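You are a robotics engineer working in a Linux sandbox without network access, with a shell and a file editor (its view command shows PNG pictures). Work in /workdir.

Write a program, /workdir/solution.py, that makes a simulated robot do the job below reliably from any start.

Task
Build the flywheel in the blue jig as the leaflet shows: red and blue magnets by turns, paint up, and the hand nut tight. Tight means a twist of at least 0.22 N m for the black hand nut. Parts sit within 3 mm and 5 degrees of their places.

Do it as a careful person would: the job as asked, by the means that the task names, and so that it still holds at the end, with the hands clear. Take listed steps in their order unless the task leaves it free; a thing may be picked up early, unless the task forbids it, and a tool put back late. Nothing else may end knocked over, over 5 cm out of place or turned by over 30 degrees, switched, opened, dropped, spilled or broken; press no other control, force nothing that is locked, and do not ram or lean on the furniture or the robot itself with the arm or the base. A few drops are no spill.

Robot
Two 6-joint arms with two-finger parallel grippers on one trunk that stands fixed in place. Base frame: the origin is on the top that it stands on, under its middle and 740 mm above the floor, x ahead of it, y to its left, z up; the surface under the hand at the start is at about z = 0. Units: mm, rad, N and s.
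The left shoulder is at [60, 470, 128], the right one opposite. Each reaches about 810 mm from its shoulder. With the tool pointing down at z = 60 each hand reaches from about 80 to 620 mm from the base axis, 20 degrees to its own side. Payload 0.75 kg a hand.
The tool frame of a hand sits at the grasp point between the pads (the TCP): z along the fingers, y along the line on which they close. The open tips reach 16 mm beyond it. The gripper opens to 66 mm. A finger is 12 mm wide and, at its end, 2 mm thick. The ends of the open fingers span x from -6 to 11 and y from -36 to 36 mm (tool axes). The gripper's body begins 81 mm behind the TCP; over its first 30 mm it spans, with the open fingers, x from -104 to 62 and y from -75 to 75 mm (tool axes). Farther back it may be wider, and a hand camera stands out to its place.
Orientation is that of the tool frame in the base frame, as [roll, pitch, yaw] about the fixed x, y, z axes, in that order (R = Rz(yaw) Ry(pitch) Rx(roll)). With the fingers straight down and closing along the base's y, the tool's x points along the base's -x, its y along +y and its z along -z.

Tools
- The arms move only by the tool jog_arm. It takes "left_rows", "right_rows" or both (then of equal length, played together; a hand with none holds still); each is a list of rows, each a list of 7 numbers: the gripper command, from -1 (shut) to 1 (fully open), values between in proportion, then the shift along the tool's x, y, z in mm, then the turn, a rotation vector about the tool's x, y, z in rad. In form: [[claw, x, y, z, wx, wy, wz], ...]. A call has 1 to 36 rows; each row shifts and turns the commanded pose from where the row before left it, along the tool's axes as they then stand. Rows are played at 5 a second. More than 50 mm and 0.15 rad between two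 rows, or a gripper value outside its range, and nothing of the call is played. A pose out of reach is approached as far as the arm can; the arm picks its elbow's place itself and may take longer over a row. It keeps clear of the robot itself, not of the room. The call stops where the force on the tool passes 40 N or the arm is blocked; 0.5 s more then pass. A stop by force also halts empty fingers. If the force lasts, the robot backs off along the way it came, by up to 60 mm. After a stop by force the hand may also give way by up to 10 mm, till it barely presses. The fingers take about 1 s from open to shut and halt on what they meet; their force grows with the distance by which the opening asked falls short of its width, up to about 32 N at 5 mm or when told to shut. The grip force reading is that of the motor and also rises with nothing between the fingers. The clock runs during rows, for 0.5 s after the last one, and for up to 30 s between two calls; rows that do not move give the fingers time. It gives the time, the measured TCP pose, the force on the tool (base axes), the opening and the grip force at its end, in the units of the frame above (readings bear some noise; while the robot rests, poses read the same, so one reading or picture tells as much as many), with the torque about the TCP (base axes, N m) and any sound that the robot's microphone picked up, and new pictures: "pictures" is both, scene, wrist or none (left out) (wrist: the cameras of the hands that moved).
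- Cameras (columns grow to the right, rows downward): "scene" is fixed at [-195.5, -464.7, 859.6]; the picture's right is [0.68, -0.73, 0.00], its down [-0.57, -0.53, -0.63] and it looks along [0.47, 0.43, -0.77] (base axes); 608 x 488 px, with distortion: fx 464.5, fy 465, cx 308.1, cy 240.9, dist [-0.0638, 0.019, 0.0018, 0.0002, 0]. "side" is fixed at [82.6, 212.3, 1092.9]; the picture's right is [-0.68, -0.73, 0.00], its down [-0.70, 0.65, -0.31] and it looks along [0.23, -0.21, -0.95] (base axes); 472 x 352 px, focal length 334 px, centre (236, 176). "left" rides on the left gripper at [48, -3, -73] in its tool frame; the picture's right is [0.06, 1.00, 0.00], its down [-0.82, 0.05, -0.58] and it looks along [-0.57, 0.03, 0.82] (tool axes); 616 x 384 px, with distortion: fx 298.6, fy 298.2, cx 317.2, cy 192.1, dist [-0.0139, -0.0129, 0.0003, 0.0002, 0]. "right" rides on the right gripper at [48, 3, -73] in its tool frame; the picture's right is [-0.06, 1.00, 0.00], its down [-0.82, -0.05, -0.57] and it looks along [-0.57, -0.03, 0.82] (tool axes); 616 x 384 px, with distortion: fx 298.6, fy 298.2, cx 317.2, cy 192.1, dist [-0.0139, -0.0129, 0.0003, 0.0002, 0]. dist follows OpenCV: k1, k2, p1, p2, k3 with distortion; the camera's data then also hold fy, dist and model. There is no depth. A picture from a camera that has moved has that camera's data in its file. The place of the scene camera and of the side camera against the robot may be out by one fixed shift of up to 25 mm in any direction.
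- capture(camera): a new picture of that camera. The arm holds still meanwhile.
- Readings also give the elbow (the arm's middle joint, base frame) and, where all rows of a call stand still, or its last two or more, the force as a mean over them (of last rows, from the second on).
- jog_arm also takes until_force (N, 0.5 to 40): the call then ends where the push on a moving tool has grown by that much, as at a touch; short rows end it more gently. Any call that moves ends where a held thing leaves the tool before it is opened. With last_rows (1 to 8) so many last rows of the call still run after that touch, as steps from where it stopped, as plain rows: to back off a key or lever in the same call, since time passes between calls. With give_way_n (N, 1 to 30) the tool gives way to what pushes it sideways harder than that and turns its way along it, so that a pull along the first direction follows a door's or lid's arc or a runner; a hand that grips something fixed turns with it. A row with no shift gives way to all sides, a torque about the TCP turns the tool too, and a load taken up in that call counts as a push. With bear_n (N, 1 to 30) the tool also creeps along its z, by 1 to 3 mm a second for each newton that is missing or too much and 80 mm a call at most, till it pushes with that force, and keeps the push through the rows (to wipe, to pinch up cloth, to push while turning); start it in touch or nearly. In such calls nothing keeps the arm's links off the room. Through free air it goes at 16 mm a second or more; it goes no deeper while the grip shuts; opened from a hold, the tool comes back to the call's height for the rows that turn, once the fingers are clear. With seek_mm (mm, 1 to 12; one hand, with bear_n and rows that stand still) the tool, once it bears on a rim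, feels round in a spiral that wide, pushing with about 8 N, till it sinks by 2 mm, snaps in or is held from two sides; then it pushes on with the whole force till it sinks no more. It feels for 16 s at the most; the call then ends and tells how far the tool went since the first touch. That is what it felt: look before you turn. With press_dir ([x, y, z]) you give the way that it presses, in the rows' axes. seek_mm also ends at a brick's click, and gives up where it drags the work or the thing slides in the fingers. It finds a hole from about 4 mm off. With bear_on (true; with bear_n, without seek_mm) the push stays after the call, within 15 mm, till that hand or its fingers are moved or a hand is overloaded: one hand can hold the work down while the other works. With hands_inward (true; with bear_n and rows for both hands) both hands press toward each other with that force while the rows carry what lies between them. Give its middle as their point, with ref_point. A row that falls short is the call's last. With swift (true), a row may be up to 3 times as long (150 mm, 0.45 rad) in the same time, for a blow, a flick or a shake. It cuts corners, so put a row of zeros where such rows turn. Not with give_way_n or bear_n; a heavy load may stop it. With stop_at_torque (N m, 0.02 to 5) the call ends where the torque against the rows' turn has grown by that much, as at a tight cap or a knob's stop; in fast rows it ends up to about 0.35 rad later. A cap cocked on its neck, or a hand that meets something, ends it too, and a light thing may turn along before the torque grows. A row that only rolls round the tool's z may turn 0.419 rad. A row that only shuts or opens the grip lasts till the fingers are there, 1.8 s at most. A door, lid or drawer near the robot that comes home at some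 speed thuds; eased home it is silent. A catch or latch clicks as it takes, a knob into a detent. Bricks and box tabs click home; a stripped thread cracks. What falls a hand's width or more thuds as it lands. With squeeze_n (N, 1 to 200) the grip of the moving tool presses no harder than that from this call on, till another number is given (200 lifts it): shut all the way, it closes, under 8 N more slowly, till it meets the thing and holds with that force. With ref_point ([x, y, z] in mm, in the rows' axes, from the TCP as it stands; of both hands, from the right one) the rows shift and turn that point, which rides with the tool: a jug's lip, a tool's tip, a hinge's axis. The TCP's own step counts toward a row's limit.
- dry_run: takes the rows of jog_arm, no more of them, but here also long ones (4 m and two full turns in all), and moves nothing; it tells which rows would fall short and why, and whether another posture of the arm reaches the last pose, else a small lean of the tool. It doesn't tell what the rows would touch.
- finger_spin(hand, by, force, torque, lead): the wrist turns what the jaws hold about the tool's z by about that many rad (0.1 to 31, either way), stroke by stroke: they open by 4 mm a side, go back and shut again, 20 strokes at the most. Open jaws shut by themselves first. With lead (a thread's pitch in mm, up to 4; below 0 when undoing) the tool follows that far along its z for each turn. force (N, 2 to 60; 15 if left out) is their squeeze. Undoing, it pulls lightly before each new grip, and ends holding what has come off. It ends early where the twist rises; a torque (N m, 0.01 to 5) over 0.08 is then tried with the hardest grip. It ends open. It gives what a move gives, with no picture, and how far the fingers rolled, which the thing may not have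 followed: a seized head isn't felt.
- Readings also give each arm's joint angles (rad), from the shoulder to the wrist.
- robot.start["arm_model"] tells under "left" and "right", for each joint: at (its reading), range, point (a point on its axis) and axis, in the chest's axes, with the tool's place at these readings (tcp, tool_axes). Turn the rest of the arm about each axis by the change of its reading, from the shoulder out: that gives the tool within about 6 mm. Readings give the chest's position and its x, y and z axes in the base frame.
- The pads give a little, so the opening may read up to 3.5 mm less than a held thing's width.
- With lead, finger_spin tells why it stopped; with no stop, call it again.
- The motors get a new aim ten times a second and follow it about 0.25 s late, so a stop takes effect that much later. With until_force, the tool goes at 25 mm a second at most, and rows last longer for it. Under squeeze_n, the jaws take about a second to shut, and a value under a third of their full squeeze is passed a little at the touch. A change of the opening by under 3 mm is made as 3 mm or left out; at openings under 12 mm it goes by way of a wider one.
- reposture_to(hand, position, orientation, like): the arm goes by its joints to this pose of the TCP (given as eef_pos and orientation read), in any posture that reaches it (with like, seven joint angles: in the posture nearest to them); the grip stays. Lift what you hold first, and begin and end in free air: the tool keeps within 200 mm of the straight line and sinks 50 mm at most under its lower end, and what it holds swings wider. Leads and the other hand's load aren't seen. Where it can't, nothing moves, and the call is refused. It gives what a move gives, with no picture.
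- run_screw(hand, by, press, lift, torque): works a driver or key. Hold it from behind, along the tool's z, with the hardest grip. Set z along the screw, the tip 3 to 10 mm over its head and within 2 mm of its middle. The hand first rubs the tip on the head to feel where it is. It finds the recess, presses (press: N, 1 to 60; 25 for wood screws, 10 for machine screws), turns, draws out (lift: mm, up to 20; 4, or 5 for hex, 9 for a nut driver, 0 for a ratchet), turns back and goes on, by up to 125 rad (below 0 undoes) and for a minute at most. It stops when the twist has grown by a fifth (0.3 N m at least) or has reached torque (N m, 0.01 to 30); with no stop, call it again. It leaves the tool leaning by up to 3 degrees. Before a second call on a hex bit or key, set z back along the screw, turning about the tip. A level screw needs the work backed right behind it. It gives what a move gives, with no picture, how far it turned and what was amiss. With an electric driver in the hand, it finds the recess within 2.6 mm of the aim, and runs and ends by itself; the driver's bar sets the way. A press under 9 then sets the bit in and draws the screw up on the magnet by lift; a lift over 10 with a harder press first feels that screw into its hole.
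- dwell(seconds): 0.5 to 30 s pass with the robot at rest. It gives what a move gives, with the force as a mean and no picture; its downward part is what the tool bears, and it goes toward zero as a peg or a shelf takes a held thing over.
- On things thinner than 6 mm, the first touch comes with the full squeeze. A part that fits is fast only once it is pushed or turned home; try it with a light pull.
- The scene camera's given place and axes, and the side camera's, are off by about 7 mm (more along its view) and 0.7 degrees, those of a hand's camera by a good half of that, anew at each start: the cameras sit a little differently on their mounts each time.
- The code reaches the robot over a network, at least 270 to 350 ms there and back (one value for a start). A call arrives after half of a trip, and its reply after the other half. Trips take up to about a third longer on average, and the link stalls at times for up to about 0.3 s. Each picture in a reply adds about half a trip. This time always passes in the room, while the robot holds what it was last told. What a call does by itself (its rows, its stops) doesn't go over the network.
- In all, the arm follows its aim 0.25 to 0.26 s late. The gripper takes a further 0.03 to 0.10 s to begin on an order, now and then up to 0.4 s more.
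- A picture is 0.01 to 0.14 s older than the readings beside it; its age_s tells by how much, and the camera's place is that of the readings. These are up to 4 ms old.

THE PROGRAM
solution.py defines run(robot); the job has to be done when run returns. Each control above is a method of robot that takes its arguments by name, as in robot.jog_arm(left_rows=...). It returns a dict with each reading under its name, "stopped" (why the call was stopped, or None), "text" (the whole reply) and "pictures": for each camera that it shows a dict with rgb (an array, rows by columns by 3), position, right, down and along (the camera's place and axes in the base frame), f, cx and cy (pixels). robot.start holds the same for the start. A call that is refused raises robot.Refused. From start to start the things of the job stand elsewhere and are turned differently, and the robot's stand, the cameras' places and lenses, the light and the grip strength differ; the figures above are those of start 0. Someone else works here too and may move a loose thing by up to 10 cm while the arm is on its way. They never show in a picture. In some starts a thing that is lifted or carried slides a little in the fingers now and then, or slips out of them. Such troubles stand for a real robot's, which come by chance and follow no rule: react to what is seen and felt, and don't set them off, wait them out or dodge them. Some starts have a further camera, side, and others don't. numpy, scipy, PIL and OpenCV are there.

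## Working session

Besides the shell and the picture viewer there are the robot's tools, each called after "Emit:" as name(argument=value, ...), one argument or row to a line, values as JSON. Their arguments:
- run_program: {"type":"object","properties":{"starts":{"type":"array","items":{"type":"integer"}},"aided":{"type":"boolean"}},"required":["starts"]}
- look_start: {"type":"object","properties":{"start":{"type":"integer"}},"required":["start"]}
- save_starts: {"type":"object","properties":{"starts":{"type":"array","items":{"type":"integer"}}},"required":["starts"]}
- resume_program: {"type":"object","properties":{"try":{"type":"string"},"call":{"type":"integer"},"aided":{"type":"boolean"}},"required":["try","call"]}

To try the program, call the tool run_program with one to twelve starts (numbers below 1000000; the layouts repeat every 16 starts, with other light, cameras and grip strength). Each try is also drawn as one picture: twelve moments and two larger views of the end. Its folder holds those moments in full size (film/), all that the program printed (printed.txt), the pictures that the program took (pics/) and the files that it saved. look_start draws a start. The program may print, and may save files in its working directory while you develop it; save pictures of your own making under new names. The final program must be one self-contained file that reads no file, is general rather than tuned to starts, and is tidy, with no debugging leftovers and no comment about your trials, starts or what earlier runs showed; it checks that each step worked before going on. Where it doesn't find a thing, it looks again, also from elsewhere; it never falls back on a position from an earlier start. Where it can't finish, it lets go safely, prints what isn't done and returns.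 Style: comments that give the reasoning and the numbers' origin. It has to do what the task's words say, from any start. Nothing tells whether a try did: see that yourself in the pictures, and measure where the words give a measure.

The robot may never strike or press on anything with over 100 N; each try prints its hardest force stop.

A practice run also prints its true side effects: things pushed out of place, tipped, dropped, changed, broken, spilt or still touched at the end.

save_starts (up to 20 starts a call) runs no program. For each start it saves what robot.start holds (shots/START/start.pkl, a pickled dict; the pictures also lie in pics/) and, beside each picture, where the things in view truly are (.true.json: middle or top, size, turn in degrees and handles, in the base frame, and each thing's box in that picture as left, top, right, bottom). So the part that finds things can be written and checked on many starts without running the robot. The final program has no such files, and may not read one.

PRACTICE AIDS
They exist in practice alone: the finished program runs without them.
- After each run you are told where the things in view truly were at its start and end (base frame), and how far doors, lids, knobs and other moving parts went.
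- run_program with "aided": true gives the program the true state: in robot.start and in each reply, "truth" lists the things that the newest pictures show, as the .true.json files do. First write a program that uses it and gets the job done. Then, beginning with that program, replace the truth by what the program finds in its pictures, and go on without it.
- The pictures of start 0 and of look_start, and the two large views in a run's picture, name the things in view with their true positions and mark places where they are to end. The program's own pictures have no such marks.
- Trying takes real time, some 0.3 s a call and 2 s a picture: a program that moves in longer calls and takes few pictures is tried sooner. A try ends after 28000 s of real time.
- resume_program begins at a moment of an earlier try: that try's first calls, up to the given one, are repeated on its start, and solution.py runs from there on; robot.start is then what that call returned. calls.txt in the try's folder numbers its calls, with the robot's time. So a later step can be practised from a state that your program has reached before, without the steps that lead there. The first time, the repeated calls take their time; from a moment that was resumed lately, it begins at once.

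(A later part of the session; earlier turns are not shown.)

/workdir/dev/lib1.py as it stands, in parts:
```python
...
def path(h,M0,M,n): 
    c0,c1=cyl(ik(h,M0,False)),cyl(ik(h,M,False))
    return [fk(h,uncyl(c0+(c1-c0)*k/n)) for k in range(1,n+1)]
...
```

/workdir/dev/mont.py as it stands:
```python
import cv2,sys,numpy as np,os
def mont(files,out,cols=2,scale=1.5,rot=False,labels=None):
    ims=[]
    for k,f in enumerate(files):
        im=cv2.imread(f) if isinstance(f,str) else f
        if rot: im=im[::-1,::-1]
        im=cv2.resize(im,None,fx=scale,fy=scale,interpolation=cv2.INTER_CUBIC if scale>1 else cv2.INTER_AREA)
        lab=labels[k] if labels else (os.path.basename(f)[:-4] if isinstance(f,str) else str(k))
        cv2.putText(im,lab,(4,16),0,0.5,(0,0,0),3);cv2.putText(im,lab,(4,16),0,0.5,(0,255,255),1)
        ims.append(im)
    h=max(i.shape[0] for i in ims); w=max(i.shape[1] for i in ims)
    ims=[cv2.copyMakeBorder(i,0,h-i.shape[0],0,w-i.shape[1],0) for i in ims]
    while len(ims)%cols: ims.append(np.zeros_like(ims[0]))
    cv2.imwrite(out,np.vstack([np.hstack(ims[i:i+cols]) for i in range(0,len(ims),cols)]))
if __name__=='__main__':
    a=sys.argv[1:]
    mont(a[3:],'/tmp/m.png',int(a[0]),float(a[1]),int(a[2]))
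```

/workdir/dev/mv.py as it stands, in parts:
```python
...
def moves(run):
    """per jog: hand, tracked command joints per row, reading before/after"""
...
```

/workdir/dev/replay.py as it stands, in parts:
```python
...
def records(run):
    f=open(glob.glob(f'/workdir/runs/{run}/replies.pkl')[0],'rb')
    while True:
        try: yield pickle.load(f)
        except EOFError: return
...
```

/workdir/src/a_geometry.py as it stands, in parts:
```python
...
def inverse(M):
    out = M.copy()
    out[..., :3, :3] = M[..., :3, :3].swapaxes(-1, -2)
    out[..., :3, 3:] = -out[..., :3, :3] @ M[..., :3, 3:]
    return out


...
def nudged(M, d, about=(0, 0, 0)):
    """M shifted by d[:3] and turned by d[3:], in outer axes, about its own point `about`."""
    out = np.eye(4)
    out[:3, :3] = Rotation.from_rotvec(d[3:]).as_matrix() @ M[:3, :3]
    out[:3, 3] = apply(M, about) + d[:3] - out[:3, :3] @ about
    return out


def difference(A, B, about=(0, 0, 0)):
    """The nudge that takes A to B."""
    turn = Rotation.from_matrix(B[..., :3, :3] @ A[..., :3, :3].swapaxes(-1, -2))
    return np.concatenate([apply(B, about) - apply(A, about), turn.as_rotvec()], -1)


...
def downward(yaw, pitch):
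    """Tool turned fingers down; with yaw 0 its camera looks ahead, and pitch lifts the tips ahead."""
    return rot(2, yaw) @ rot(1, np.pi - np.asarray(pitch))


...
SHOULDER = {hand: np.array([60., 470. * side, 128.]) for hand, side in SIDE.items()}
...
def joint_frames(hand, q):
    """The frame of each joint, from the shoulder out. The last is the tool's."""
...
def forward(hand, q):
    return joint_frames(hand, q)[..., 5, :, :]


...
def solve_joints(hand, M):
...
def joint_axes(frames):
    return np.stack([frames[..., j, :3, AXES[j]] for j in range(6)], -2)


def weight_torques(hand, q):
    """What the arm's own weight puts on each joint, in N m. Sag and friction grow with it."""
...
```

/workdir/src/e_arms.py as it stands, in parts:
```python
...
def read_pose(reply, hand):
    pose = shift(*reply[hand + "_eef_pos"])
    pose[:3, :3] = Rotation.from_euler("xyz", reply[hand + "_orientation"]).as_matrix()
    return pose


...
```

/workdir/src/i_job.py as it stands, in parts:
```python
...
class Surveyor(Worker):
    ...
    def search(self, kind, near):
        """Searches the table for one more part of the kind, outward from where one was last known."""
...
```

```bash
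cd /workdir; cut -c1-150 runs/012_start0/out.txt | grep -v truth; grep -v truth runs/012_start12/out.txt | cut -c1-150 | sed -n 1,62p
```

```text
0 0 cup [128. 111.  17.] left 311.3833603217311
1 2  lag [ 8 16  1  2  1 18] q [-1375   -84  2020     2  1223 -1553] z 124.8 F [2.0, -9.5, 0.8] [0.23, -0.04, -0.04] 
2 5  lag [ 6 -9 10  3 -3 13] q [-1378    47  2195     3   898 -1558] z 38.2 F [-0.6, -1.3, 3.6] [0.31, -0.02, -0.03] 
3 6 grip lag [ 6 -3 11  6 -7  2] q [-1378    53  2196     6   894 -1568] z 36.2 F [1.0, -2.3, 3.2] [0.16, 0.12, 0.07] 
4 7 lift lag [  5  16  24   7 -15   4] q [-1378    50  2195     7   921 -1567] z 37.4 F [0.3, -2.1, -10.1] [-0.34, -0.02, 0.06] 
5 8 lift lag [  3  23  31   6 -12   3] q [-1381    37  2187     6   959 -1568] z 43.5 F [0.8, -2.3, -14.0] [0.02, -0.02, 0.04] 
6 9 lift lag [  3  21  30   6 -10   5] q [-1380    16  2170     6   997 -1566] z 54.1 F [0.6, -1.5, -12.6] [-0.01, -0.05, 0.02] 
7 10 lift lag [ 3 21 31  6 -9  7] q [-1381    -3  2154     6  1033 -1564] z 63.7 F [-0.3, -0.8, -14.1] [0.01, -0.01, 0.04] 
8 11 lift lag [  3  21  33   6 -12   7] q [-1381   -20  2138     6  1065 -1564] z 73.3 F [-0.1, -2.8, -13.9] [0.02, -0.01, 0.02] 
9 12 lift lag [  4  22  33   6 -11   8] q [-1380   -35  2119     6  1101 -1563] z 82.7 F [0.0, -2.0, -13.0] [0.04, -0.03, 0.05] 
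10 13 lift lag [  4  19  33   6 -10   9] q [-1380   -53  2099     6  1137 -1562] z 93.5 F [0.9, -2.0, -14.1] [0.04, -0.05, 0.04] 
11 14 lift lag [ 3 18 33  6 -9  8] q [-1381   -67  2078     6  1172 -1563] z 103.6 F [1.4, -2.5, -12.3] [0.04, 0.0, -0.01] 
12 16 to 350 lag [ 1 -1 33  5 -8  7] q [-1383     2  1864     5  1300 -1564] z 140.7 F [-1.9, 10.0, -8.7] [0.05, -0.11, -0.02] 
13 17  down lag [ 1 -3 16  5  5  7] q [-1382     9  1870     5  1280 -1564] z 136.5 F [0.2, 0.3, 0.3] [0.6, -0.02, -0.02] 
14 18  down lag [ 1  0 15  5  1  7] q [-1383    21  1892     5  1244 -1564] z 125.9 F [-0.3, 0.1, -1.1] [0.57, -0.02, -0.02] 
15 19  down lag [ 1  2 13  5  3  6] q [-1383    35  1912     5  1213 -1564] z 115.8 F [0.5, -0.6, -0.1] [0.58, 0.01, 0.02] 
16 20  down lag [0 2 9 6 4 6] q [-1383    47  1929     6  1182 -1565] z 106.8 F [0.2, -0.2, -0.7] [0.61, -0.01, -0.01] 
17 21  up lag [ 1 14 28  5 -7  7] q [-1382    47  1927     5  1203 -1564] z 107.5 F [-1.6, 5.1, -9.2] [0.06, -0.13, 0.0] 
18 22  up lag [ 2 26 29  4 -6  8] q [-1382    47  1906     4  1237 -1563] z 113.1 F [0.6, -2.4, -13.0] [0.04, -0.1, -0.07] 
19 23  up lag [ 2 29 30  5 -8  9] q [-1381    40  1884     5  1267 -1561] z 121.6 F [-0.5, -3.2, -12.6] [0.06, -0.12, 0.0] 
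20 24  up lag [ 3 28 31  5 -8 10] q [-1381    30  1862     5  1300 -1561] z 131.6 F [0.2, -2.1, -13.3] [0.05, -0.08, -0.04] 
21 25  up lag [ 2 26 33  5 -9 10] q [-1381    21  1839     5  1332 -1561] z 141.5 F [0.5, -2.8, -12.2] [0.06, -0.09, 0.02] 
22 26  up lag [ 3 25 31  5 -6 10] q [-1381    13  1811     5  1368 -1561] z 152.3 F [0.8, -3.0, -11.4] [0.05, -0.06, 0.0] 
23 27  up lag [ 2 25 34  5 -9  9] q [-1381     7  1788     5  1397 -1562] z 161.2 F [1.2, -4.1, -12.8] [0.06, -0.11, -0.03] 
24 29 to 450 lag [  2  -1  38   3 -10   9] q [-1381   327  1424     3  1418 -1562] z 139.3 F [-4.0, 13.4, -9.2] [0.02, -0.06, -0.01] 
25 30  down lag [ 1  2 14  4  3  8] q [-1383   336  1425     4  1400 -1563] z 134.9 F [0.9, 0.2, -0.5] [0.61, -0.03, -0.04] 
26 31  down lag [ 1  4 14  4  3  8] q [-1382   344  1449     4  1370 -1563] z 124.4 F [0.1, -0.5, 0.5] [0.57, 0.01, 0.0] 
27 32  down lag [ 1  6 12  4  2 10] q [-1383   354  1470     4  1338 -1561] z 113.7 F [1.4, -0.2, -1.3] [0.58, 0.03, -0.03] 
28 33  down lag [ 1  3 14  4  4  9] q [-1383   359  1493     4  1310 -1561] z 104.8 F [-0.3, -1.2, -0.8] [0.56, 0.04, -0.02] 
29 34  up lag [ 2 13 30  4 -5 10] q [-1382   361  1487     4  1332 -1561] z 105.5 F [-1.4, 8.8, -9.1] [0.02, -0.08, -0.04] 
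30 35  up lag [ 1 21 28  4 -5 10] q [-1382   361  1463     4  1361 -1561] z 112.8 F [-0.9, 5.5, -10.1] [0.08, -0.09, -0.01] 
31 36  up lag [ 0 27 33  5 -8  9] q [-1384   361  1445     5  1389 -1562] z 118.2 F [-0.2, 0.3, -11.4] [0.0, -0.1, -0.01] 
32 37  up lag [ 1 32 31  4 -7  8] q [-1382   360  1416     4  1421 -1563] z 126.9 F [1.0, -1.4, -12.1] [0.07, -0.09, -0.02] 
33 38  up lag [ 1 36 28  4 -6  8] q [-1383   360  1387     4  1453 -1563] z 135.7 F [0.5, -2.9, -11.3] [0.06, -0.09, 0.05] 
34 39  up lag [ 0 38 30  5 -6  7] q [-1383   359  1360     5  1485 -1564] z 144.1 F [1.5, -4.0, -12.1] [0.02, -0.07, 0.02] 
35 40  up lag [ 1 38 28  4 -6  8] q [-1383   356  1329     4  1517 -1563] z 154.6 F [-0.1, -3.1, -11.3] [0.06, -0.06, -0.02] 
36 42 to 510 lag [  0   1  44   3 -13   7] q [-1384   562  1055     3  1556 -1564] z 136.5 F [-4.4, 17.5, -9.4] [0.02, -0.05, -0.01] 
37 43  down lag [ 0  5 21  4 -3  7] q [-1384   566  1064     4  1534 -1564] z 131.4 F [-0.3, -0.7, -1.0] [0.58, 0.04, 0.04] 
38 44  down lag [ 0  6 19  4 -2  7] q [-1384   569  1092     4  1503 -1564] z 121.4 F [0.6, -0.2, -0.6] [0.61, 0.0, -0.03] 
39 45  down lag [ 0  6 18  4 -2  7] q [-1384   573  1119     4  1472 -1564] z 111.5 F [0.6, -0.4, -0.5] [0.57, 0.02, -0.02] 
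40 46  down lag [-1  7 14  4  1  6] q [-1384   579  1141     4  1444 -1565] z 102.0 F [0.3, -1.4, 0.1] [0.58, 0.04, 0.0] 
41 47  up lag [  0  12  33   4 -10   7] q [-1384   579  1133     4  1464 -1564] z 104.2 F [-2.9, 15.4, -8.5] [0.03, -0.05, 0.0] 
42 48  up lag [ 0 16 30  3 -8  7] q [-1384   580  1103     3  1497 -1563] z 112.7 F [-1.9, 11.5, -9.5] [0.04, -0.08, 0.01] 
43 49  up lag [ -1  18  33   4 -10   6] q [-1384   580  1077     4  1527 -1565] z 121.0 F [-1.2, 11.3, -8.8] [0.03, -0.07, 0.02] 
44 50  up lag [  0  19  35   3 -11   7] q [-1384   580  1046     3  1559 -1564] z 129.8 F [-1.9, 10.5, -9.9] [0.04, -0.05, -0.02] 
45 51  up lag [  0  19  38   4 -10   7] q [-1384   580  1015     4  1593 -1564] z 139.3 F [-1.0, 7.7, -11.0] [-0.01, -0.06, 0.0] 
46 52  up lag [ 0 15 36  3 -9  7] q [-1384   579   975     3  1629 -1563] z 151.6 F [-1.7, 11.2, -10.0] [0.08, -0.07, -0.04] 
47 53  up lag [  0  11  44   3 -14   8] q [-1384   579   943     3  1661 -1563] z 161.2 F [-2.3, 12.6, -11.3] [0.04, -0.08, 0.01] 
48 55 to 550 lag [ -1  -3  55   3 -18   7] q [-1384   785   662     3  1728 -1563] z 135.5 F [-4.2, 23.4, -11.2] [0.04, -0.05, -0.02] 
49 56  down lag [-1 10 28  3 -6  7] q [-1384   785   690     3  1697 -1564] z 126.6 F [1.5, -7.0, -1.1] [0.59, 0.04, 0.01] 
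50 57  down lag [-1 16 27  3 -4  7] q [-1384   784   737     3  1659 -1564] z 113.2 F [2.1, -11.3, -1.0] [0.55, 0.04, 0.06] 
51 58  down lag [-1 21 33  3 -8  7] q [-1385   784   785     3  1618 -1564] z 98.9 F [3.5, -16.4, -2.9] [0.58, 0.06, -0.02] 
52 59  down lag [-1 24 32  3 -8  6] q [-1385   785   822     3  1583 -1564] z 87.7 F [3.2, -17.2, -3.3] [0.57, 0.03, -0.02] 
53 60  up lag [ -1  20  54   4 -19   6] q [-1385   784   807     4  1607 -1565] z 92.8 F [-0.6, 6.2, -10.7] [0.03, -0.06, 0.03] 
54 61  up lag [ -1  15  57   3 -21   7] q [-1385   783   767     3  1642 -1564] z 105.2 F [-2.6, 8.7, -11.4] [0.01, -0.02, -0.05] 
55 62  up lag [ -2   8  54   4 -20   6] q [-1385   784   717     4  1683 -1564] z 119.7 F [-3.3, 15.7, -10.5] [0.07, -0.05, -0.06] 
56 63  up lag [ -1  -3  64   3 -22   7] q [-1384   784   671     3  1725 -1564] z 133.0 F [-2.9, 19.5, -10.5] [0.07, -0.07, -0.02] 
57 64  up lag [ -2 -17  77   4 -29   7] q [-1385   789   617     4  1767 -1564] z 146.6 F [-3.4, 23.2, -10.8] [0.02, -0.04, 0.02] 
58 65  up lag [ -2 -15  75   4 -28   7] q [-1385   818   527     4  1828 -1564] z 156.6 F [-5.0, 23.6, -11.5] [0.06, -0.04, -0.01] 
59 66  up lag [ -1 -36 118   4 -51   8] q [-1385   856   421     4  1895 -1563] z 166.3 F [-3.8, 21.0, -10.9] [0.02, -0.02, 0.0] 
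60 68  lag [   -2   957 -1339     5   503     6] q [-1385   837   632     5  1794 -1564] z 116.6 F [-2.9, 15.3, -9.8] [0.05, -0.1, 0.02] stopped in ro
61 69  lag [   -6   807 -1400     4   784     9] q [-1389   837   768     4  1728 -1562] z 78.3 F [-3.2, 16.6, -8.2] [-0.01, 0.07, -0.03] stopped in r
62 71 set lag [ -1  12 -21  -2   4 -11] q [-1384    52  2154    -2   930 -1582] z 46.5 F [1.8, -11.3, -3.5] [0.36, 0.24, 0.1] 
63 72 set lag [  1  -1 -18   3   7 -13] q [-1382    50  2164     3   916 -1583] z 44.6 F [2.8, -7.0, 2.6] [0.23, 0.26, 0.1] 
64 73 set lag [  5 -13 -15   3   7 -10] q [-1379    49  2174     3   898 -1581] z 42.6 F [2.5, -1.5, 6.3] [0.18, 0.25, 0.08] 
65 74 set lag [  4 -23 -16   3   8  -9] q [-1379    51  2179     3   881 -1580] z 41.1 F [0.0, 1.8, 14.4] [0.19, 0.02, 0.04] 
66 75 set lag [  3 -34 -21   3  11  -9] q [-1380    52  2180     3   866 -1580] z 40.5 F [-1.4, 4.9, 21.8] [0.08, 0.08, -0.01] 
67 76 set lag [  3 -42 -20   3  12  -5] q [-1380    55  2186     3   850 -1576] z 38.1 F [-1.9, 7.1, 25.0] [0.14, 0.09, 0.02] 
68 77 side lag [ -4 -42 -20   3  11 -14] q [-1381    56  2186     3   849 -1578] z 37.9 F [-2.1, 5.1, 24.6] [0.1, 0.03, -0.05] 
69 78 side lag [ -9 -42 -19   0   9 -15] q [-1379    55  2187     0   846 -1573] z 37.8 F [-2.7, 5.6, 24.0] [0.13, -0.02, 0.0] 
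70 79 side lag [-13 -41 -20  -3   9 -14] q [-1377    56  2187    -3   846 -1565] z 37.7 F [-3.8, 3.9, 24.7] [0.11, -0.01, -0.03] 
71 80 side lag [-18 -42 -19  -5   6 -13] q [-1376    56  2187    -5   844 -1558] z 37.7 F [-4.7, 4.4, 23.6] [0.1, 0.02, -0.02] 
72 81 side lag [-26 -42 -18  -9   3  -8] q [-1371    56  2187    -9   841 -1540] z 37.6 F [-5.9, -0.2, 22.7] [0.11, 0.02, -0.05] 
73 82 side lag [-32 -40 -19 -10   1  -3] q [-1364    59  2186   -10   839 -1523] z 37.0 F [-6.6, -0.5, 20.1] [0.08, 0.03, -0.1] 
74 83 side lag [ -8 -39 -20  -7   2  14] q [-1365    59  2187    -7   840 -1531] z 36.9 F [-1.1, 1.4, 18.9] [-0.2, 0.21, -0.07] 
75 84 side lag [ 13 -39 -19   4   0  21] q [-1371    58  2188     4   838 -1550] z 36.8 F [1.7, 1.6, 19.0] [0.01, 0.21, -0.1] 
76 85 radial lag [ 12 -34 -26   5   2  16] q [-1372    59  2188     5   837 -1555] z 36.7 F [3.4, -3.9, 18.7] [-0.03, 0.11, -0.14] 
77 86 radial lag [ 11 -31 -30   5  -2  11] q [-1372    56  2192     5   831 -1559] z 36.6 F [3.4, -5.8, 17.4] [-0.03, -0.04, -0.09] 
78 87 radial lag [ 10 -29 -31   6  -7   5] q [-1374    53  2198     6   824 -1566] z 36.3 F [4.3, -8.4, 15.5] [-0.05, -0.05, -0.07] 
79 88 radial lag [  8 -28 -31   4  -9  -1] q [-1375    48  2205     4   821 -1571] z 36.0 F [3.4, -10.9, 13.4] [-0.1, -0.06, -0.05] 
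80 89 radial lag [  5 -27 -31   5  -9  -3] q [-1379    38  2220     5   816 -1574] z 35.5 F [1.5, -9.6, 14.3] [-0.07, -0.05, -0.06] 
81 90 radial lag [  3 -25 -30   6  -9  -5] q [-1381    29  2236     6   813 -1576] z 34.8 F [2.9, -10.8, 12.1] [-0.09, -0.08, -0.08] 
82 91 radial lag [  2 -38 -10   5  -3  -4] q [-1381    38  2226     5   827 -1574] z 34.0 F [-1.9, 9.8, 17.4] [-0.52, -0.1, -0.1] 
83 92 radial lag [  3 -36  -2   3   2   0] q [-1380    62  2204     3   839 -1571] z 31.8 F [-2.2, 11.8, 14.3] [-0.46, -0.1, -0.1] 
84 94  lag [ 4  8  2  3 -8 -6] q [-1380    64  2187     3   893 -1577] z 35.1 F [1.3, -2.1, -10.4] [-0.16, -0.02, -0.02] 
85 95  lag [ 4 -4  2  0 -7 -4] q [-1380    52  2186     0   894 -1575] z 38.7 F [1.0, -0.1, -6.4] [-0.22, -0.06, -0.05] 
86 96  lag [  2  -2  10   2 -13  -7] q [-1381  -123  1981     2  1278 -1578] z 148.0 F [-0.7, -0.8, -5.1] [-0.2, -0.09, 0.01] 
87 98 empty to 350 lag [  3 -24  12   0 -11  -5] q [-1381   -21  1843     0  1297 -1576] z 154.8 F [-1.3, 8.4, -3.1] [-0.29, -0.08, 0.0] 
88 99  down lag [  2 -23  -6   0  -1  -6] q [-1381   -11  1849     0  1275 -1577] z 149.7 F [1.9, -0.5, 4.2] [0.25, -0.02, -0.02] 
89 100  down lag [  1 -23  -6   0  -1  -8] q [-1383    -2  1871     0  1242 -1579] z 139.8 F [0.1, -1.3, 4.0] [0.29, 0.03, 0.0] 
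90 101  down lag [  1 -23  -8   0   1  -7] q [-1382    10  1891     0  1211 -1578] z 130.3 F [-0.1, -0.4, 3.3] [0.29, 0.04, -0.02] 
91 102  down lag [  0 -25  -6   0   2  -8] q [-1383    20  1913     0  1179 -1579] z 120.5 F [0.5, -2.0, 4.5] [0.26, 0.04, -0.01] 
92 103  up lag [  1 -12   8   0 -10  -7] q [-1383    21  1907     0  1200 -1578] z 121.8 F [-1.2, 4.3, -4.6] [-0.27, -0.11, -0.01] 
93 104  up lag [ 1 -3  6  0 -7 -7] q [-1383    19  1883     0  1236 -1578] z 129.2 F [0.4, -1.5, -6.0] [-0.23, -0.04, 0.01] 
94 105  up lag [ 1 -2  9  0 -8 -7] q [-1382     9  1863     0  1268 -1578] z 138.3 F [0.6, -1.9, -6.6] [-0.24, -0.06, 0.02] 
95 106  up lag [  1  -1   9   0 -10  -7] q [-1382     2  1840     0  1298 -1578] z 147.6 F [0.6, -1.6, -5.9] [-0.24, -0.06, -0.01] 
96 109 empty to 550 lag [  2   7 -43   0  21  -6] q [-1382   794   564     0  1768 -1577] z 159.0 F [-3.8, 19.3, -5.9] [-0.17, -0.06, -0.03] 
97 110  down lag [  3  18 -49   0  24  -6] q [-1381   794   614     0  1727 -1576] z 144.5 F [2.9, -14.8, 4.6] [0.24, 0.04, -0.01] 
98 111  down lag [  3  24 -33   0  13  -5] q [-1381   792   677     0  1676 -1576] z 126.9 F [5.0, -23.0, 4.0] [0.29, 0.01, 0.02] 
99 112  down lag [  3  27 -38   0  17  -5] q [-1380   791   715     0  1643 -1576] z 116.2 F [5.4, -25.3, 3.1] [0.28, 0.03, 0.01] 
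100 113  down lag [  3  23 -28   0  14  -5] q [-1380   784   762     0  1604 -1576] z 105.9 F [5.1, -25.7, 1.9] [0.25, 0.04, 0.04] 
101 114  up lag [ 3 18 -6  0  0 -5] q [-1380   782   747     0  1625 -1576] z 111.5 F [0.9, -2.3, -5.2] [-0.24, -0.1, 0.05] 
102 115  up lag [ 3 12 -3  0  0 -5] q [-1380   780   707     0  1663 -1576] z 124.4 F [-0.1, 0.0, -5.2] [-0.26, -0.05, 0.01] 
103 116  up lag [ 3  4 -1  0 -2 -5] q [-1380   780   661     0  1701 -1576] z 137.9 F [-1.2, 5.5, -4.7] [-0.23, -0.07, 0.02] 
104 118  up lag [  4  -4 -11   0   5  -5] q [-1380   784   596     0  1752 -1576] z 155.2 F [-2.7, 15.8, -5.9] [-0.29, -0.06, -0.01] 
0 0 cup [266. 132.  17.] left 341.82824558133797
1 2  lag [ 5 20 -4  0  7 14] q [-1019    16  1904     0  1244 -1556] z 124.4 F [6.6, -9.3, 0.5] [0.24, 0.07, -0.01] 
2 4  lag [ 6 -5  1  0  8  9] q [-1017   135  2070     0   940 -1562] z 39.5 F [0.8, -1.3, 4.6] [0.2, 0.09, -0.02] 
3 6 grip lag [ 6 -5  5  0  0 -2] q [-1017   135  2073     0   932 -1573] z 38.6 F [1.1, -0.1, 5.9] [0.04, 0.01, 0.07] 
4 7 lift lag [ 6 15 16  0 -6  0] q [-1017   135  2071     0   960 -1571] z 39.3 F [0.9, -1.8, -8.3] [-0.4, -0.2, 0.09] 
5 8 lift lag [ 6 24 22  0 -4  1] q [-1018   125  2063     0   995 -1569] z 44.6 F [2.0, -0.8, -13.2] [-0.04, -0.04, 0.05] 
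6 9 lift lag [ 6 26 24  0 -4  2] q [-1018   109  2050     0  1028 -1569] z 53.4 F [1.9, -1.5, -14.0] [0.07, 0.01, 0.04] 
7 10 lift lag [ 5 26 26  0 -5  2] q [-1019    93  2036     0  1060 -1569] z 62.6 F [0.9, -1.0, -12.8] [-0.02, -0.01, 0.05] 
8 11 lift lag [ 5 27 24  0 -5  2] q [-1019    77  2016     0  1094 -1569] z 72.9 F [0.3, -0.9, -13.8] [0.05, 0.0, 0.04] 
9 12 lift lag [ 5 28 24  0 -4  3] q [-1019    64  1998     0  1127 -1568] z 82.2 F [2.2, -1.8, -13.6] [0.03, -0.01, 0.04] 
10 13 lift lag [ 5 26 25  0 -3  3] q [-1019    49  1979     0  1161 -1568] z 92.6 F [1.4, -2.1, -12.2] [-0.02, 0.03, 0.0] 
11 14 lift lag [ 5 26 26  0 -4  2] q [-1019    36  1960     0  1193 -1569] z 102.1 F [1.5, -1.8, -13.2] [0.01, 0.02, 0.02] 
12 15 to 350 lag [ 4 27 23  0 -1  4] q [-1019    29  1854     0  1307 -1567] z 134.3 F [2.1, -1.5, -12.6] [0.06, 0.01, -0.02] 
13 16  down lag [ 4 16  6  0  7  3] q [-1020    28  1861     0  1283 -1567] z 132.6 F [4.0, -7.2, -2.7] [0.47, 0.29, 0.06] 
14 17  down lag [4 6 8 0 7 4] q [-1019    28  1885     0  1250 -1567] z 125.7 F [2.1, -2.8, -2.5] [0.45, 0.27, 0.04] 
15 18  down lag [ 4 -1  9  0  6  4] q [-1019    32  1908     0  1216 -1567] z 118.0 F [-0.1, -0.6, -1.1] [0.45, 0.29, 0.0] 
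16 19  down lag [ 4 -1 10  0  6  2] q [-1019    44  1929     0  1183 -1569] z 107.6 F [0.9, -0.2, -0.2] [0.47, 0.29, 0.0] 
17 20  up lag [ 4 12 25  0 -3  3] q [-1020    44  1924     0  1207 -1567] z 109.0 F [-2.2, 4.6, -9.3] [0.03, 0.0, 0.02] 
18 21  up lag [ 4 22 27  0 -4  3] q [-1019    44  1904     0  1239 -1568] z 114.9 F [1.2, 0.1, -12.0] [-0.02, 0.03, -0.01] 
19 22  up lag [ 4 26 29  0 -7  4] q [-1020    38  1884     0  1269 -1567] z 122.7 F [1.9, -1.6, -12.6] [0.02, 0.03, -0.03] 
20 23  up lag [ 4 26 27  0 -5  3] q [-1020    29  1858     0  1303 -1567] z 133.1 F [0.7, -2.4, -12.0] [0.04, 0.02, 0.0] 
21 24  up lag [ 4 26 25  0 -2  3] q [-1020    20  1831     0  1339 -1567] z 143.9 F [2.6, -2.7, -12.2] [0.03, 0.03, 0.02] 
22 26  up lag [ 3 26 28  0 -6  3] q [-1020    14  1809     0  1368 -1568] z 152.8 F [1.5, -1.4, -11.6] [0.02, 0.02, 0.0] 
23 26  up lag [ 2 29 24  0 -4  2] q [-1021    10  1777     0  1403 -1569] z 163.1 F [0.7, -2.6, -11.7] [0.03, 0.02, 0.04] 
24 29 to 450 lag [ 3  4 25  0 -2  4] q [-1021   333  1411     0  1426 -1567] z 140.6 F [-6.1, 12.2, -8.3] [0.04, -0.01, -0.03] 
25 30  down lag [3 9 2 0 8 4] q [-1021   342  1413     0  1404 -1566] z 135.4 F [0.7, -0.2, 0.4] [0.44, 0.27, 0.01] 
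26 31  down lag [2 6 6 0 6 4] q [-1021   346  1441     0  1373 -1567] z 125.5 F [0.3, -0.5, -0.5] [0.47, 0.27, 0.01] 
27 32  down lag [2 6 7 0 5 4] q [-1021   354  1465     0  1341 -1567] z 115.1 F [1.0, -0.5, -1.0] [0.49, 0.28, 0.02] 
28 33  down lag [3 6 6 0 6 4] q [-1020   362  1485     0  1312 -1567] z 105.7 F [0.1, -1.1, -0.1] [0.47, 0.3, -0.01] 
29 34  up lag [ 3 14 25  0 -2  4] q [-1021   362  1482     0  1334 -1567] z 106.5 F [-4.1, 8.6, -10.2] [0.05, 0.0, 0.01] 
30 35  up lag [ 2 22 27  0 -3  3] q [-1021   362  1462     0  1363 -1568] z 112.5 F [-2.1, 2.9, -10.8] [0.04, 0.0, -0.03] 
31 36  up lag [ 2 28 31  0 -6  3] q [-1021   362  1442     0  1390 -1568] z 118.5 F [1.0, 0.1, -12.0] [0.02, 0.04, -0.02] 
32 37  up lag [ 2 33 31  0 -8  3] q [-1022   361  1416     0  1420 -1568] z 126.5 F [2.0, -2.1, -12.1] [0.04, 0.03, -0.02] 
33 38  up lag [ 2 38 24  0 -3  5] q [-1021   362  1383     0  1456 -1566] z 135.9 F [2.3, -2.6, -12.2] [0.03, 0.02, 0.01] 
34 39  up lag [ 2 40 25  0 -3  5] q [-1022   360  1355     0  1487 -1566] z 144.8 F [2.1, -2.7, -12.4] [0.03, 0.01, -0.03] 
35 40  up lag [ 2 39 26  0 -6  4] q [-1022   357  1327     0  1517 -1566] z 154.8 F [2.1, -2.8, -11.2] [0.0, -0.02, 0.0] 
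36 42 to 510 lag [ 2  3 32  0 -6  4] q [-1021   564  1043     0  1564 -1567] z 138.7 F [-8.9, 14.4, -9.3] [0.0, 0.02, 0.02] 
37 43  down lag [ 2  4 12  0  4  3] q [-1021   566  1056     0  1541 -1568] z 134.2 F [0.1, -0.6, -1.9] [0.48, 0.32, 0.0] 
38 44  down lag [2 6 9 0 5 3] q [-1021   570  1082     0  1510 -1568] z 124.2 F [0.4, -0.1, -0.1] [0.44, 0.27, -0.01] 
39 45  down lag [ 2  6 11  0  3  3] q [-1022   573  1111     0  1477 -1568] z 113.6 F [0.5, 0.2, -0.4] [0.49, 0.26, 0.0] 
40 46  down lag [2 8 9 0 4 3] q [-1021   579  1135     0  1448 -1568] z 103.5 F [0.5, -0.9, -1.4] [0.49, 0.25, 0.01] 
41 47  up lag [ 2 15 24  0 -3  4] q [-1021   582  1125     0  1471 -1567] z 105.3 F [-6.8, 11.7, -8.1] [0.06, 0.06, -0.04] 
42 48  up lag [ 2 17 29  0 -5  5] q [-1021   581  1102     0  1500 -1566] z 112.6 F [-4.1, 9.3, -9.9] [0.04, 0.03, 0.01] 
43 49  up lag [ 2 19 28  0 -6  4] q [-1022   581  1072     0  1530 -1566] z 121.7 F [-4.7, 8.4, -9.4] [0.03, 0.0, -0.03] 
44 50  up lag [ 1 22 27  0 -5  4] q [-1022   582  1038     0  1564 -1567] z 131.0 F [-4.6, 8.4, -10.9] [0.02, -0.01, -0.06] 
45 51  up lag [ 2 20 34  0 -8  4] q [-1022   581  1010     0  1595 -1566] z 139.9 F [-3.8, 7.3, -11.4] [0.04, -0.02, -0.01] 
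46 52  up lag [ 1 18 34  0 -8  4] q [-1022   582   973     0  1631 -1567] z 151.0 F [-4.5, 7.9, -10.5] [0.03, 0.02, 0.0] 
47 53  up lag [ 1 16 28  0 -5  4] q [-1023   584   926     0  1670 -1567] z 163.9 F [-7.0, 10.9, -10.6] [0.05, 0.01, -0.01] 
48 54 to 550 lag [ 1  7 30  0 -5  4] q [-1022   795   637     0  1742 -1567] z 137.5 F [-12.2, 20.4, -10.2] [0.02, -0.03, -0.03] 
49 55  down lag [ 2 20 15  0  3  4] q [-1022   796   677     0  1706 -1567] z 125.0 F [5.8, -8.3, -1.3] [0.45, 0.27, 0.02] 
50 56  down lag [ 1 27 18  0  0  2] q [-1022   795   728     0  1663 -1569] z 109.8 F [8.8, -14.0, -3.3] [0.42, 0.24, 0.01] 
51 58  down lag [ 1 31 10  0  4  2] q [-1022   795   762     0  1630 -1569] z 99.9 F [9.2, -15.7, -1.6] [0.51, 0.29, 0.01] 
52 59  down lag [ 1 31 15  0  1  2] q [-1022   792   805     0  1592 -1569] z 88.6 F [9.8, -15.8, -2.3] [0.48, 0.25, -0.02] 
53 60  up lag [ 1 29 33  0 -8  2] q [-1022   793   785     0  1618 -1569] z 94.2 F [-2.4, 4.7, -10.2] [0.04, -0.01, -0.03] 
54 61  up lag [ 2 24 32  0 -9  4] q [-1022   792   742     0  1654 -1566] z 107.6 F [-5.9, 10.3, -10.4] [0.02, -0.02, 0.02] 
55 62  up lag [  1  18  36   0 -10   4] q [-1022   794   698     0  1693 -1567] z 119.7 F [-7.7, 12.0, -10.5] [0.06, 0.01, -0.03] 
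56 63  up lag [  1   8  36   0 -11   4] q [-1022   796   643     0  1736 -1567] z 135.0 F [-10.6, 18.1, -10.7] [0.0, 0.02, -0.04] 
57 64  up lag [  1  -1  45   0 -12   4] q [-1022   804   585     0  1784 -1567] z 147.5 F [-12.7, 21.1, -11.4] [0.04, 0.01, -0.03] 
58 65  up lag [  1  -1  46   0 -14   4] q [-1022   833   498     0  1842 -1567] z 157.1 F [-12.5, 20.5, -10.6] [0.1, -0.05, -0.01] 
59 66  up lag [  1  -5  54   0 -19   3] q [-1023   887   357     0  1927 -1567] z 167.7 F [-9.6, 14.9, -9.0] [0.09, 0.01, -0.02] 
60 67  lag [    1   894 -1296     0   527     4] q [-1022   871   566     0  1831 -1567] z 117.5 F [-9.3, 15.5, -10.0] [0.09, 0.08, -0.05] stopped in 
61 68  lag [    7   740 -1321     1   766    -5] q [-1017   856   732     1  1738 -1575] z 77.8 F [-2.2, 5.2, -3.8] [-0.42, -0.16, 0.08] stopped in ro
```

```bash
cd /workdir/dev; export OMP_NUM_THREADS=1; cat > lagfit3.py <<'E'
from mv import *
import core as c
from scipy.optimize import least_squares
np.set_printoptions(precision=2,suppress=True,linewidth=200)
S=[]
for run in ['011_start0','011_start8','011_start10','011_start12','012_start0','012_start12','012_start14']:
    M=moves(run);st=next(records(run))[2]
    for h in c.SIDE:
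        L=[]
        for m in M:
            if m['h']!=h: continue
            held=m['r'][h+'_grip_width']<8
            if m['r']['stopped'] or held and (run<'012' or m['n']>55): break
            if held and m['n']<7: continue
            m['W']=5.6*held;m['P']=c.forward(h,m['qc']);L.append(m)
        if len(L)>5: S.append((run,h,L,c.read_pose(st,h)))
def loadtau(h,q,W):
    F=c.joint_frames(h,q);ax=c.joint_axes(F);t=F[:,5];y=t[:,:3,1];y=y*np.sign((y*(t[:,:3,3]-c.SHOULDER[h]))[:,:2].sum(1))[:,None]
    lever=(t[:,:3,3]+54*y)[:,None]-F[...,:3,3]
    return 1e-3*W*(lever[...,0]*ax[...,1]-lever[...,1]*ax[...,0])
for run,h,L,P0 in S:
    for m in L: m['tau']=c.weight_torques(h,m['qc']);m['lt']=loadtau(h,m['qc'],m['W'])
def res(x,show=False):
    d,p0,p1,comp,tc=x[:30].reshape(5,6);out=[]
    for k,(run,h,L,P0) in enumerate(S):
        e=x[30+6*k:][:6];E=c.nudged(P0,e*[1,1,1,1e-3,1e-3,1e-3])@c.inverse(P0)
        QC=np.split(c.solve_joints(h,E@np.concatenate([m['P'] for m in L])),np.cumsum([len(m['P']) for m in L])[:-1])
        for m,qc in zip(L,QC):
            mid=qc+1e-3*(d*m['tau']+comp*m['lt']);pl=1e-3*(p0+p1*abs(m['tau']+m['lt']));q=m['q0']
            for a,b in zip(mid[1:],pl[1:]): q=np.clip(q,a-b,a+b)
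            k2=min(len(qc),4);q=q-tc*(qc[-2]-qc[-k2])*1e-2
            out.append((m['q1']-q)*1e3)
    out=np.array(out)
    if show: return out
    return np.r_[out.ravel(),(x[:30]-x0[:30])*.1]
x0=np.r_[[0,1,3,0,0,0],[2.5,3,5,3,4,2.5],[0,1.5,1,0,0,0],[0,5,5,20,20,0],np.zeros(6),np.tile([0,0,7,0,0,0],len(S))].astype(float)
r=least_squares(res,x0,loss='soft_l1',f_scale=2,max_nfev=25,diff_step=None,x_scale=1.);x=r.x
print('droop/Nm, play0, play/Nm, compliance, visc');print(x[:30].reshape(5,6))
o=res(x,True);print('rms',o.std(0),'mad',1.48*np.median(abs(o),0));i=0
for k,(run,h,L,P0) in enumerate(S):
    e=x[30+6*k:][:6];T=c.nudged(P0,e*[1,1,1,1e-3,1e-3,1e-3])
    print(run,h,len(L),e.round(1),'cmd0 rot',(c.difference(c.downward(0,0),T)[3:]*1e3).round(1),'rms',o[i:i+len(L)].std(0).round(1),'mean',o[i:i+len(L)].mean(0).round(1));i+=len(L)
pickle.dump((S,x,o),open('/tmp/lag3.pkl','wb'))
E
time python3 lagfit3.py
```

```text
droop/Nm, play0, play/Nm, compliance, visc
[[ 0.    2.4   1.83  3.84  1.51 -2.47]
 [ 2.36  2.53 -1.62  1.38  2.1   2.61]
 [-0.    1.4   2.03 10.3  12.06 -1.03]
 [ 0.    4.    3.71 20.04 -3.49  1.96]
 [ 0.58  1.89  1.6   1.96  0.23  1.75]]
rms [1.86 4.71 4.09 2.8  3.1  3.59] mad [0.84 2.03 3.25 0.73 2.42 1.55]
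011_start0 left 14 [ -0.7   1.4   7.1 -17.5  -9.7   0.3] cmd0 rot [-3.8 -2.8 -6.4] rms [1.6 3.1 4.2 1.9 3.2 3.2] mean [ 0.2  0.3 -0.7 -0.4  0.3  0.1]
011_start0 right 28 [ -0.8  -0.4   4.8   9.  -11.8  -0.9] cmd0 rot [ 2.4 -1.8  3.7] rms [1.8 3.6 5.7 2.1 4.  3.3] mean [ 0.1 -0.4  0.1  0.1 -1.1 -0.7]
011_start8 left 14 [ -0.6   1.1   8.1 -15.1 -12.2   0.8] cmd0 rot [-1.5 -2.3 -4.9] rms [2.7 2.4 2.1 3.4 1.9 4.9] mean [-0.1 -1.   0.6  0.1 -0.2  1.1]
011_start8 right 20 [ -0.1  -0.1   5.   11.1 -14.1  -0.5] cmd0 rot [ 0.4 -3.1  3.1] rms [2.  2.9 5.1 2.2 3.8 2.5] mean [-0.2 -0.5  0.4  0.3 -1.1 -0.2]
011_start10 left 10 [ -0.1  -0.2   4.1  -1.1 -15.7  -2.4] cmd0 rot [-0.5  0.3 -1.8] rms [2.1 2.7 4.4 2.7 4.2 3.4] mean [-0.3 -0.2 -0.5 -0.1  0.4 -0.9]
011_start10 right 25 [ -0.1   0.7   3.2   3.6 -11.5  -0.4] cmd0 rot [-2.  -1.5 -0.8] rms [1.6 2.4 3.9 1.8 3.5 3.1] mean [-0.1 -0.1  0.2 -0.6  0.  -0.9]
011_start12 left 32 [ -1.1  -0.2   5.1 -15.3   0.9  -9.7] cmd0 rot [ -1.6   9.8 -15.4] rms [ 4.1 12.3  4.4  7.2  3.8  8.4] mean [-0.3  3.3 -0.2 -0.5  0.2 -2.4]
011_start12 right 21 [  0.5  -0.1   3.7   8.1 -12.1   0.3] cmd0 rot [-0.5 -2.1  1.9] rms [1.6 2.3 3.6 2.  3.7 2.1] mean [ 0.1  0.1  0.7 -0.3  0.6 -0.5]
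012_start0 left 51 [  0.3   1.2   8.2 -13.7 -11.3  -1.2] cmd0 rot [ 0.  -4.4 -7.8] rms [0.6 1.6 4.  0.6 2.5 0.8] mean [-0.1 -0.  -0.1 -0.   0.  -0. ]
012_start12 left 51 [ -0.3   1.2   9.1 -13.9 -11.9   1.2] cmd0 rot [-0.3 -2.9 -4.4] rms [0.4 1.5 2.7 0.1 1.7 0.9] mean [-0.   0.1  0.1 -0.   0.1 -0. ]
012_start14 right 40 [  0.6   0.    5.7  -2.1 -12.1  -1.4] cmd0 rot [-1.7 -0.1  0.2] rms [0.8 2.5 4.2 0.5 2.5 1.1] mean [ 0.1  0.1 -0.1 -0.  -0.3  0.3]
real	0m31.082s
user	0m30.228s
sys	0m0.208s
```

```bash
cd /workdir/dev; export OMP_NUM_THREADS=1; ls ../runs/011_start0/snaps; cat mont.py; cat > sn.py <<'E'
"""sn.py RUN pattern [cols] [size]: montage of snaps"""
import sys,glob,cv2,os,re
from mont import mont
fs=[f for r in sorted(glob.glob(f'/workdir/runs/{sys.argv[1]}')) for f in sorted(glob.glob(r+'/snaps/*.jpg')) if re.search(sys.argv[2],os.path.basename(f))]
cols=int(sys.argv[3]) if len(sys.argv)>3 else 4;size=int(sys.argv[4]) if len(sys.argv)>4 else 400
ims=[cv2.imread(f) for f in fs][:36]
mont([cv2.resize(i,None,fx=size/max(i.shape[:2]),fy=size/max(i.shape[:2]),interpolation=cv2.INTER_AREA) for i in ims],'/tmp/m.png',cols,1,labels=[f.split('start')[-1].split('/')[0]+':'+os.path.basename(f)[:-4] for f in fs]);print(len(fs))
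E
python3 sn.py 011_start0 '003[23]|0049|005[049]' 3 560
```

```text
0032_look_cup.jpg
0033_pre_cup.jpg
0036_look_cup.jpg
0037_pre_cup.jpg
0041_feel_cup.jpg
0049_look_cup.jpg
0050_pre_cup.jpg
0054_feel_cup.jpg
0055_feel_cup.jpg
0055_jig.jpg
0056_feel_cup.jpg
0056_jig.jpg
0057_feel_cup.jpg
0057_jig.jpg
0058_feel_cup.jpg
0058_jig.jpg
0059_feel_cup.jpg
0059_jig.jpg
import cv2,sys,numpy as np,os
def mont(files,out,cols=2,scale=1.5,rot=False,labels=None):
    ims=[]
    for k,f in enumerate(files):
        im=cv2.imread(f) if isinstance(f,str) else f
        if rot: im=im[::-1,::-1]
        im=cv2.resize(im,None,fx=scale,fy=scale,interpolation=cv2.INTER_CUBIC if scale>1 else cv2.INTER_AREA)
        lab=labels[k] if labels else (os.path.basename(f)[:-4] if isinstance(f,str) else str(k))
        cv2.putText(im,lab,(4,16),0,0.5,(0,0,0),3);cv2.putText(im,lab,(4,16),0,0.5,(0,255,255),1)
        ims.append(im)
    h=max(i.shape[0] for i in ims); w=max(i.shape[1] for i in ims)
    ims=[cv2.copyMakeBorder(i,0,h-i.shape[0],0,w-i.shape[1],0) for i in ims]
    while len(ims)%cols: ims.append(np.zeros_like(ims[0]))
    cv2.imwrite(out,np.vstack([np.hstack(ims[i:i+cols]) for i in range(0,len(ims),cols)]))
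if __name__=='__main__':
    a=sys.argv[1:]
    mont(a[3:],'/tmp/m.png',int(a[0]),float(a[1]),int(a[2]))
7
```

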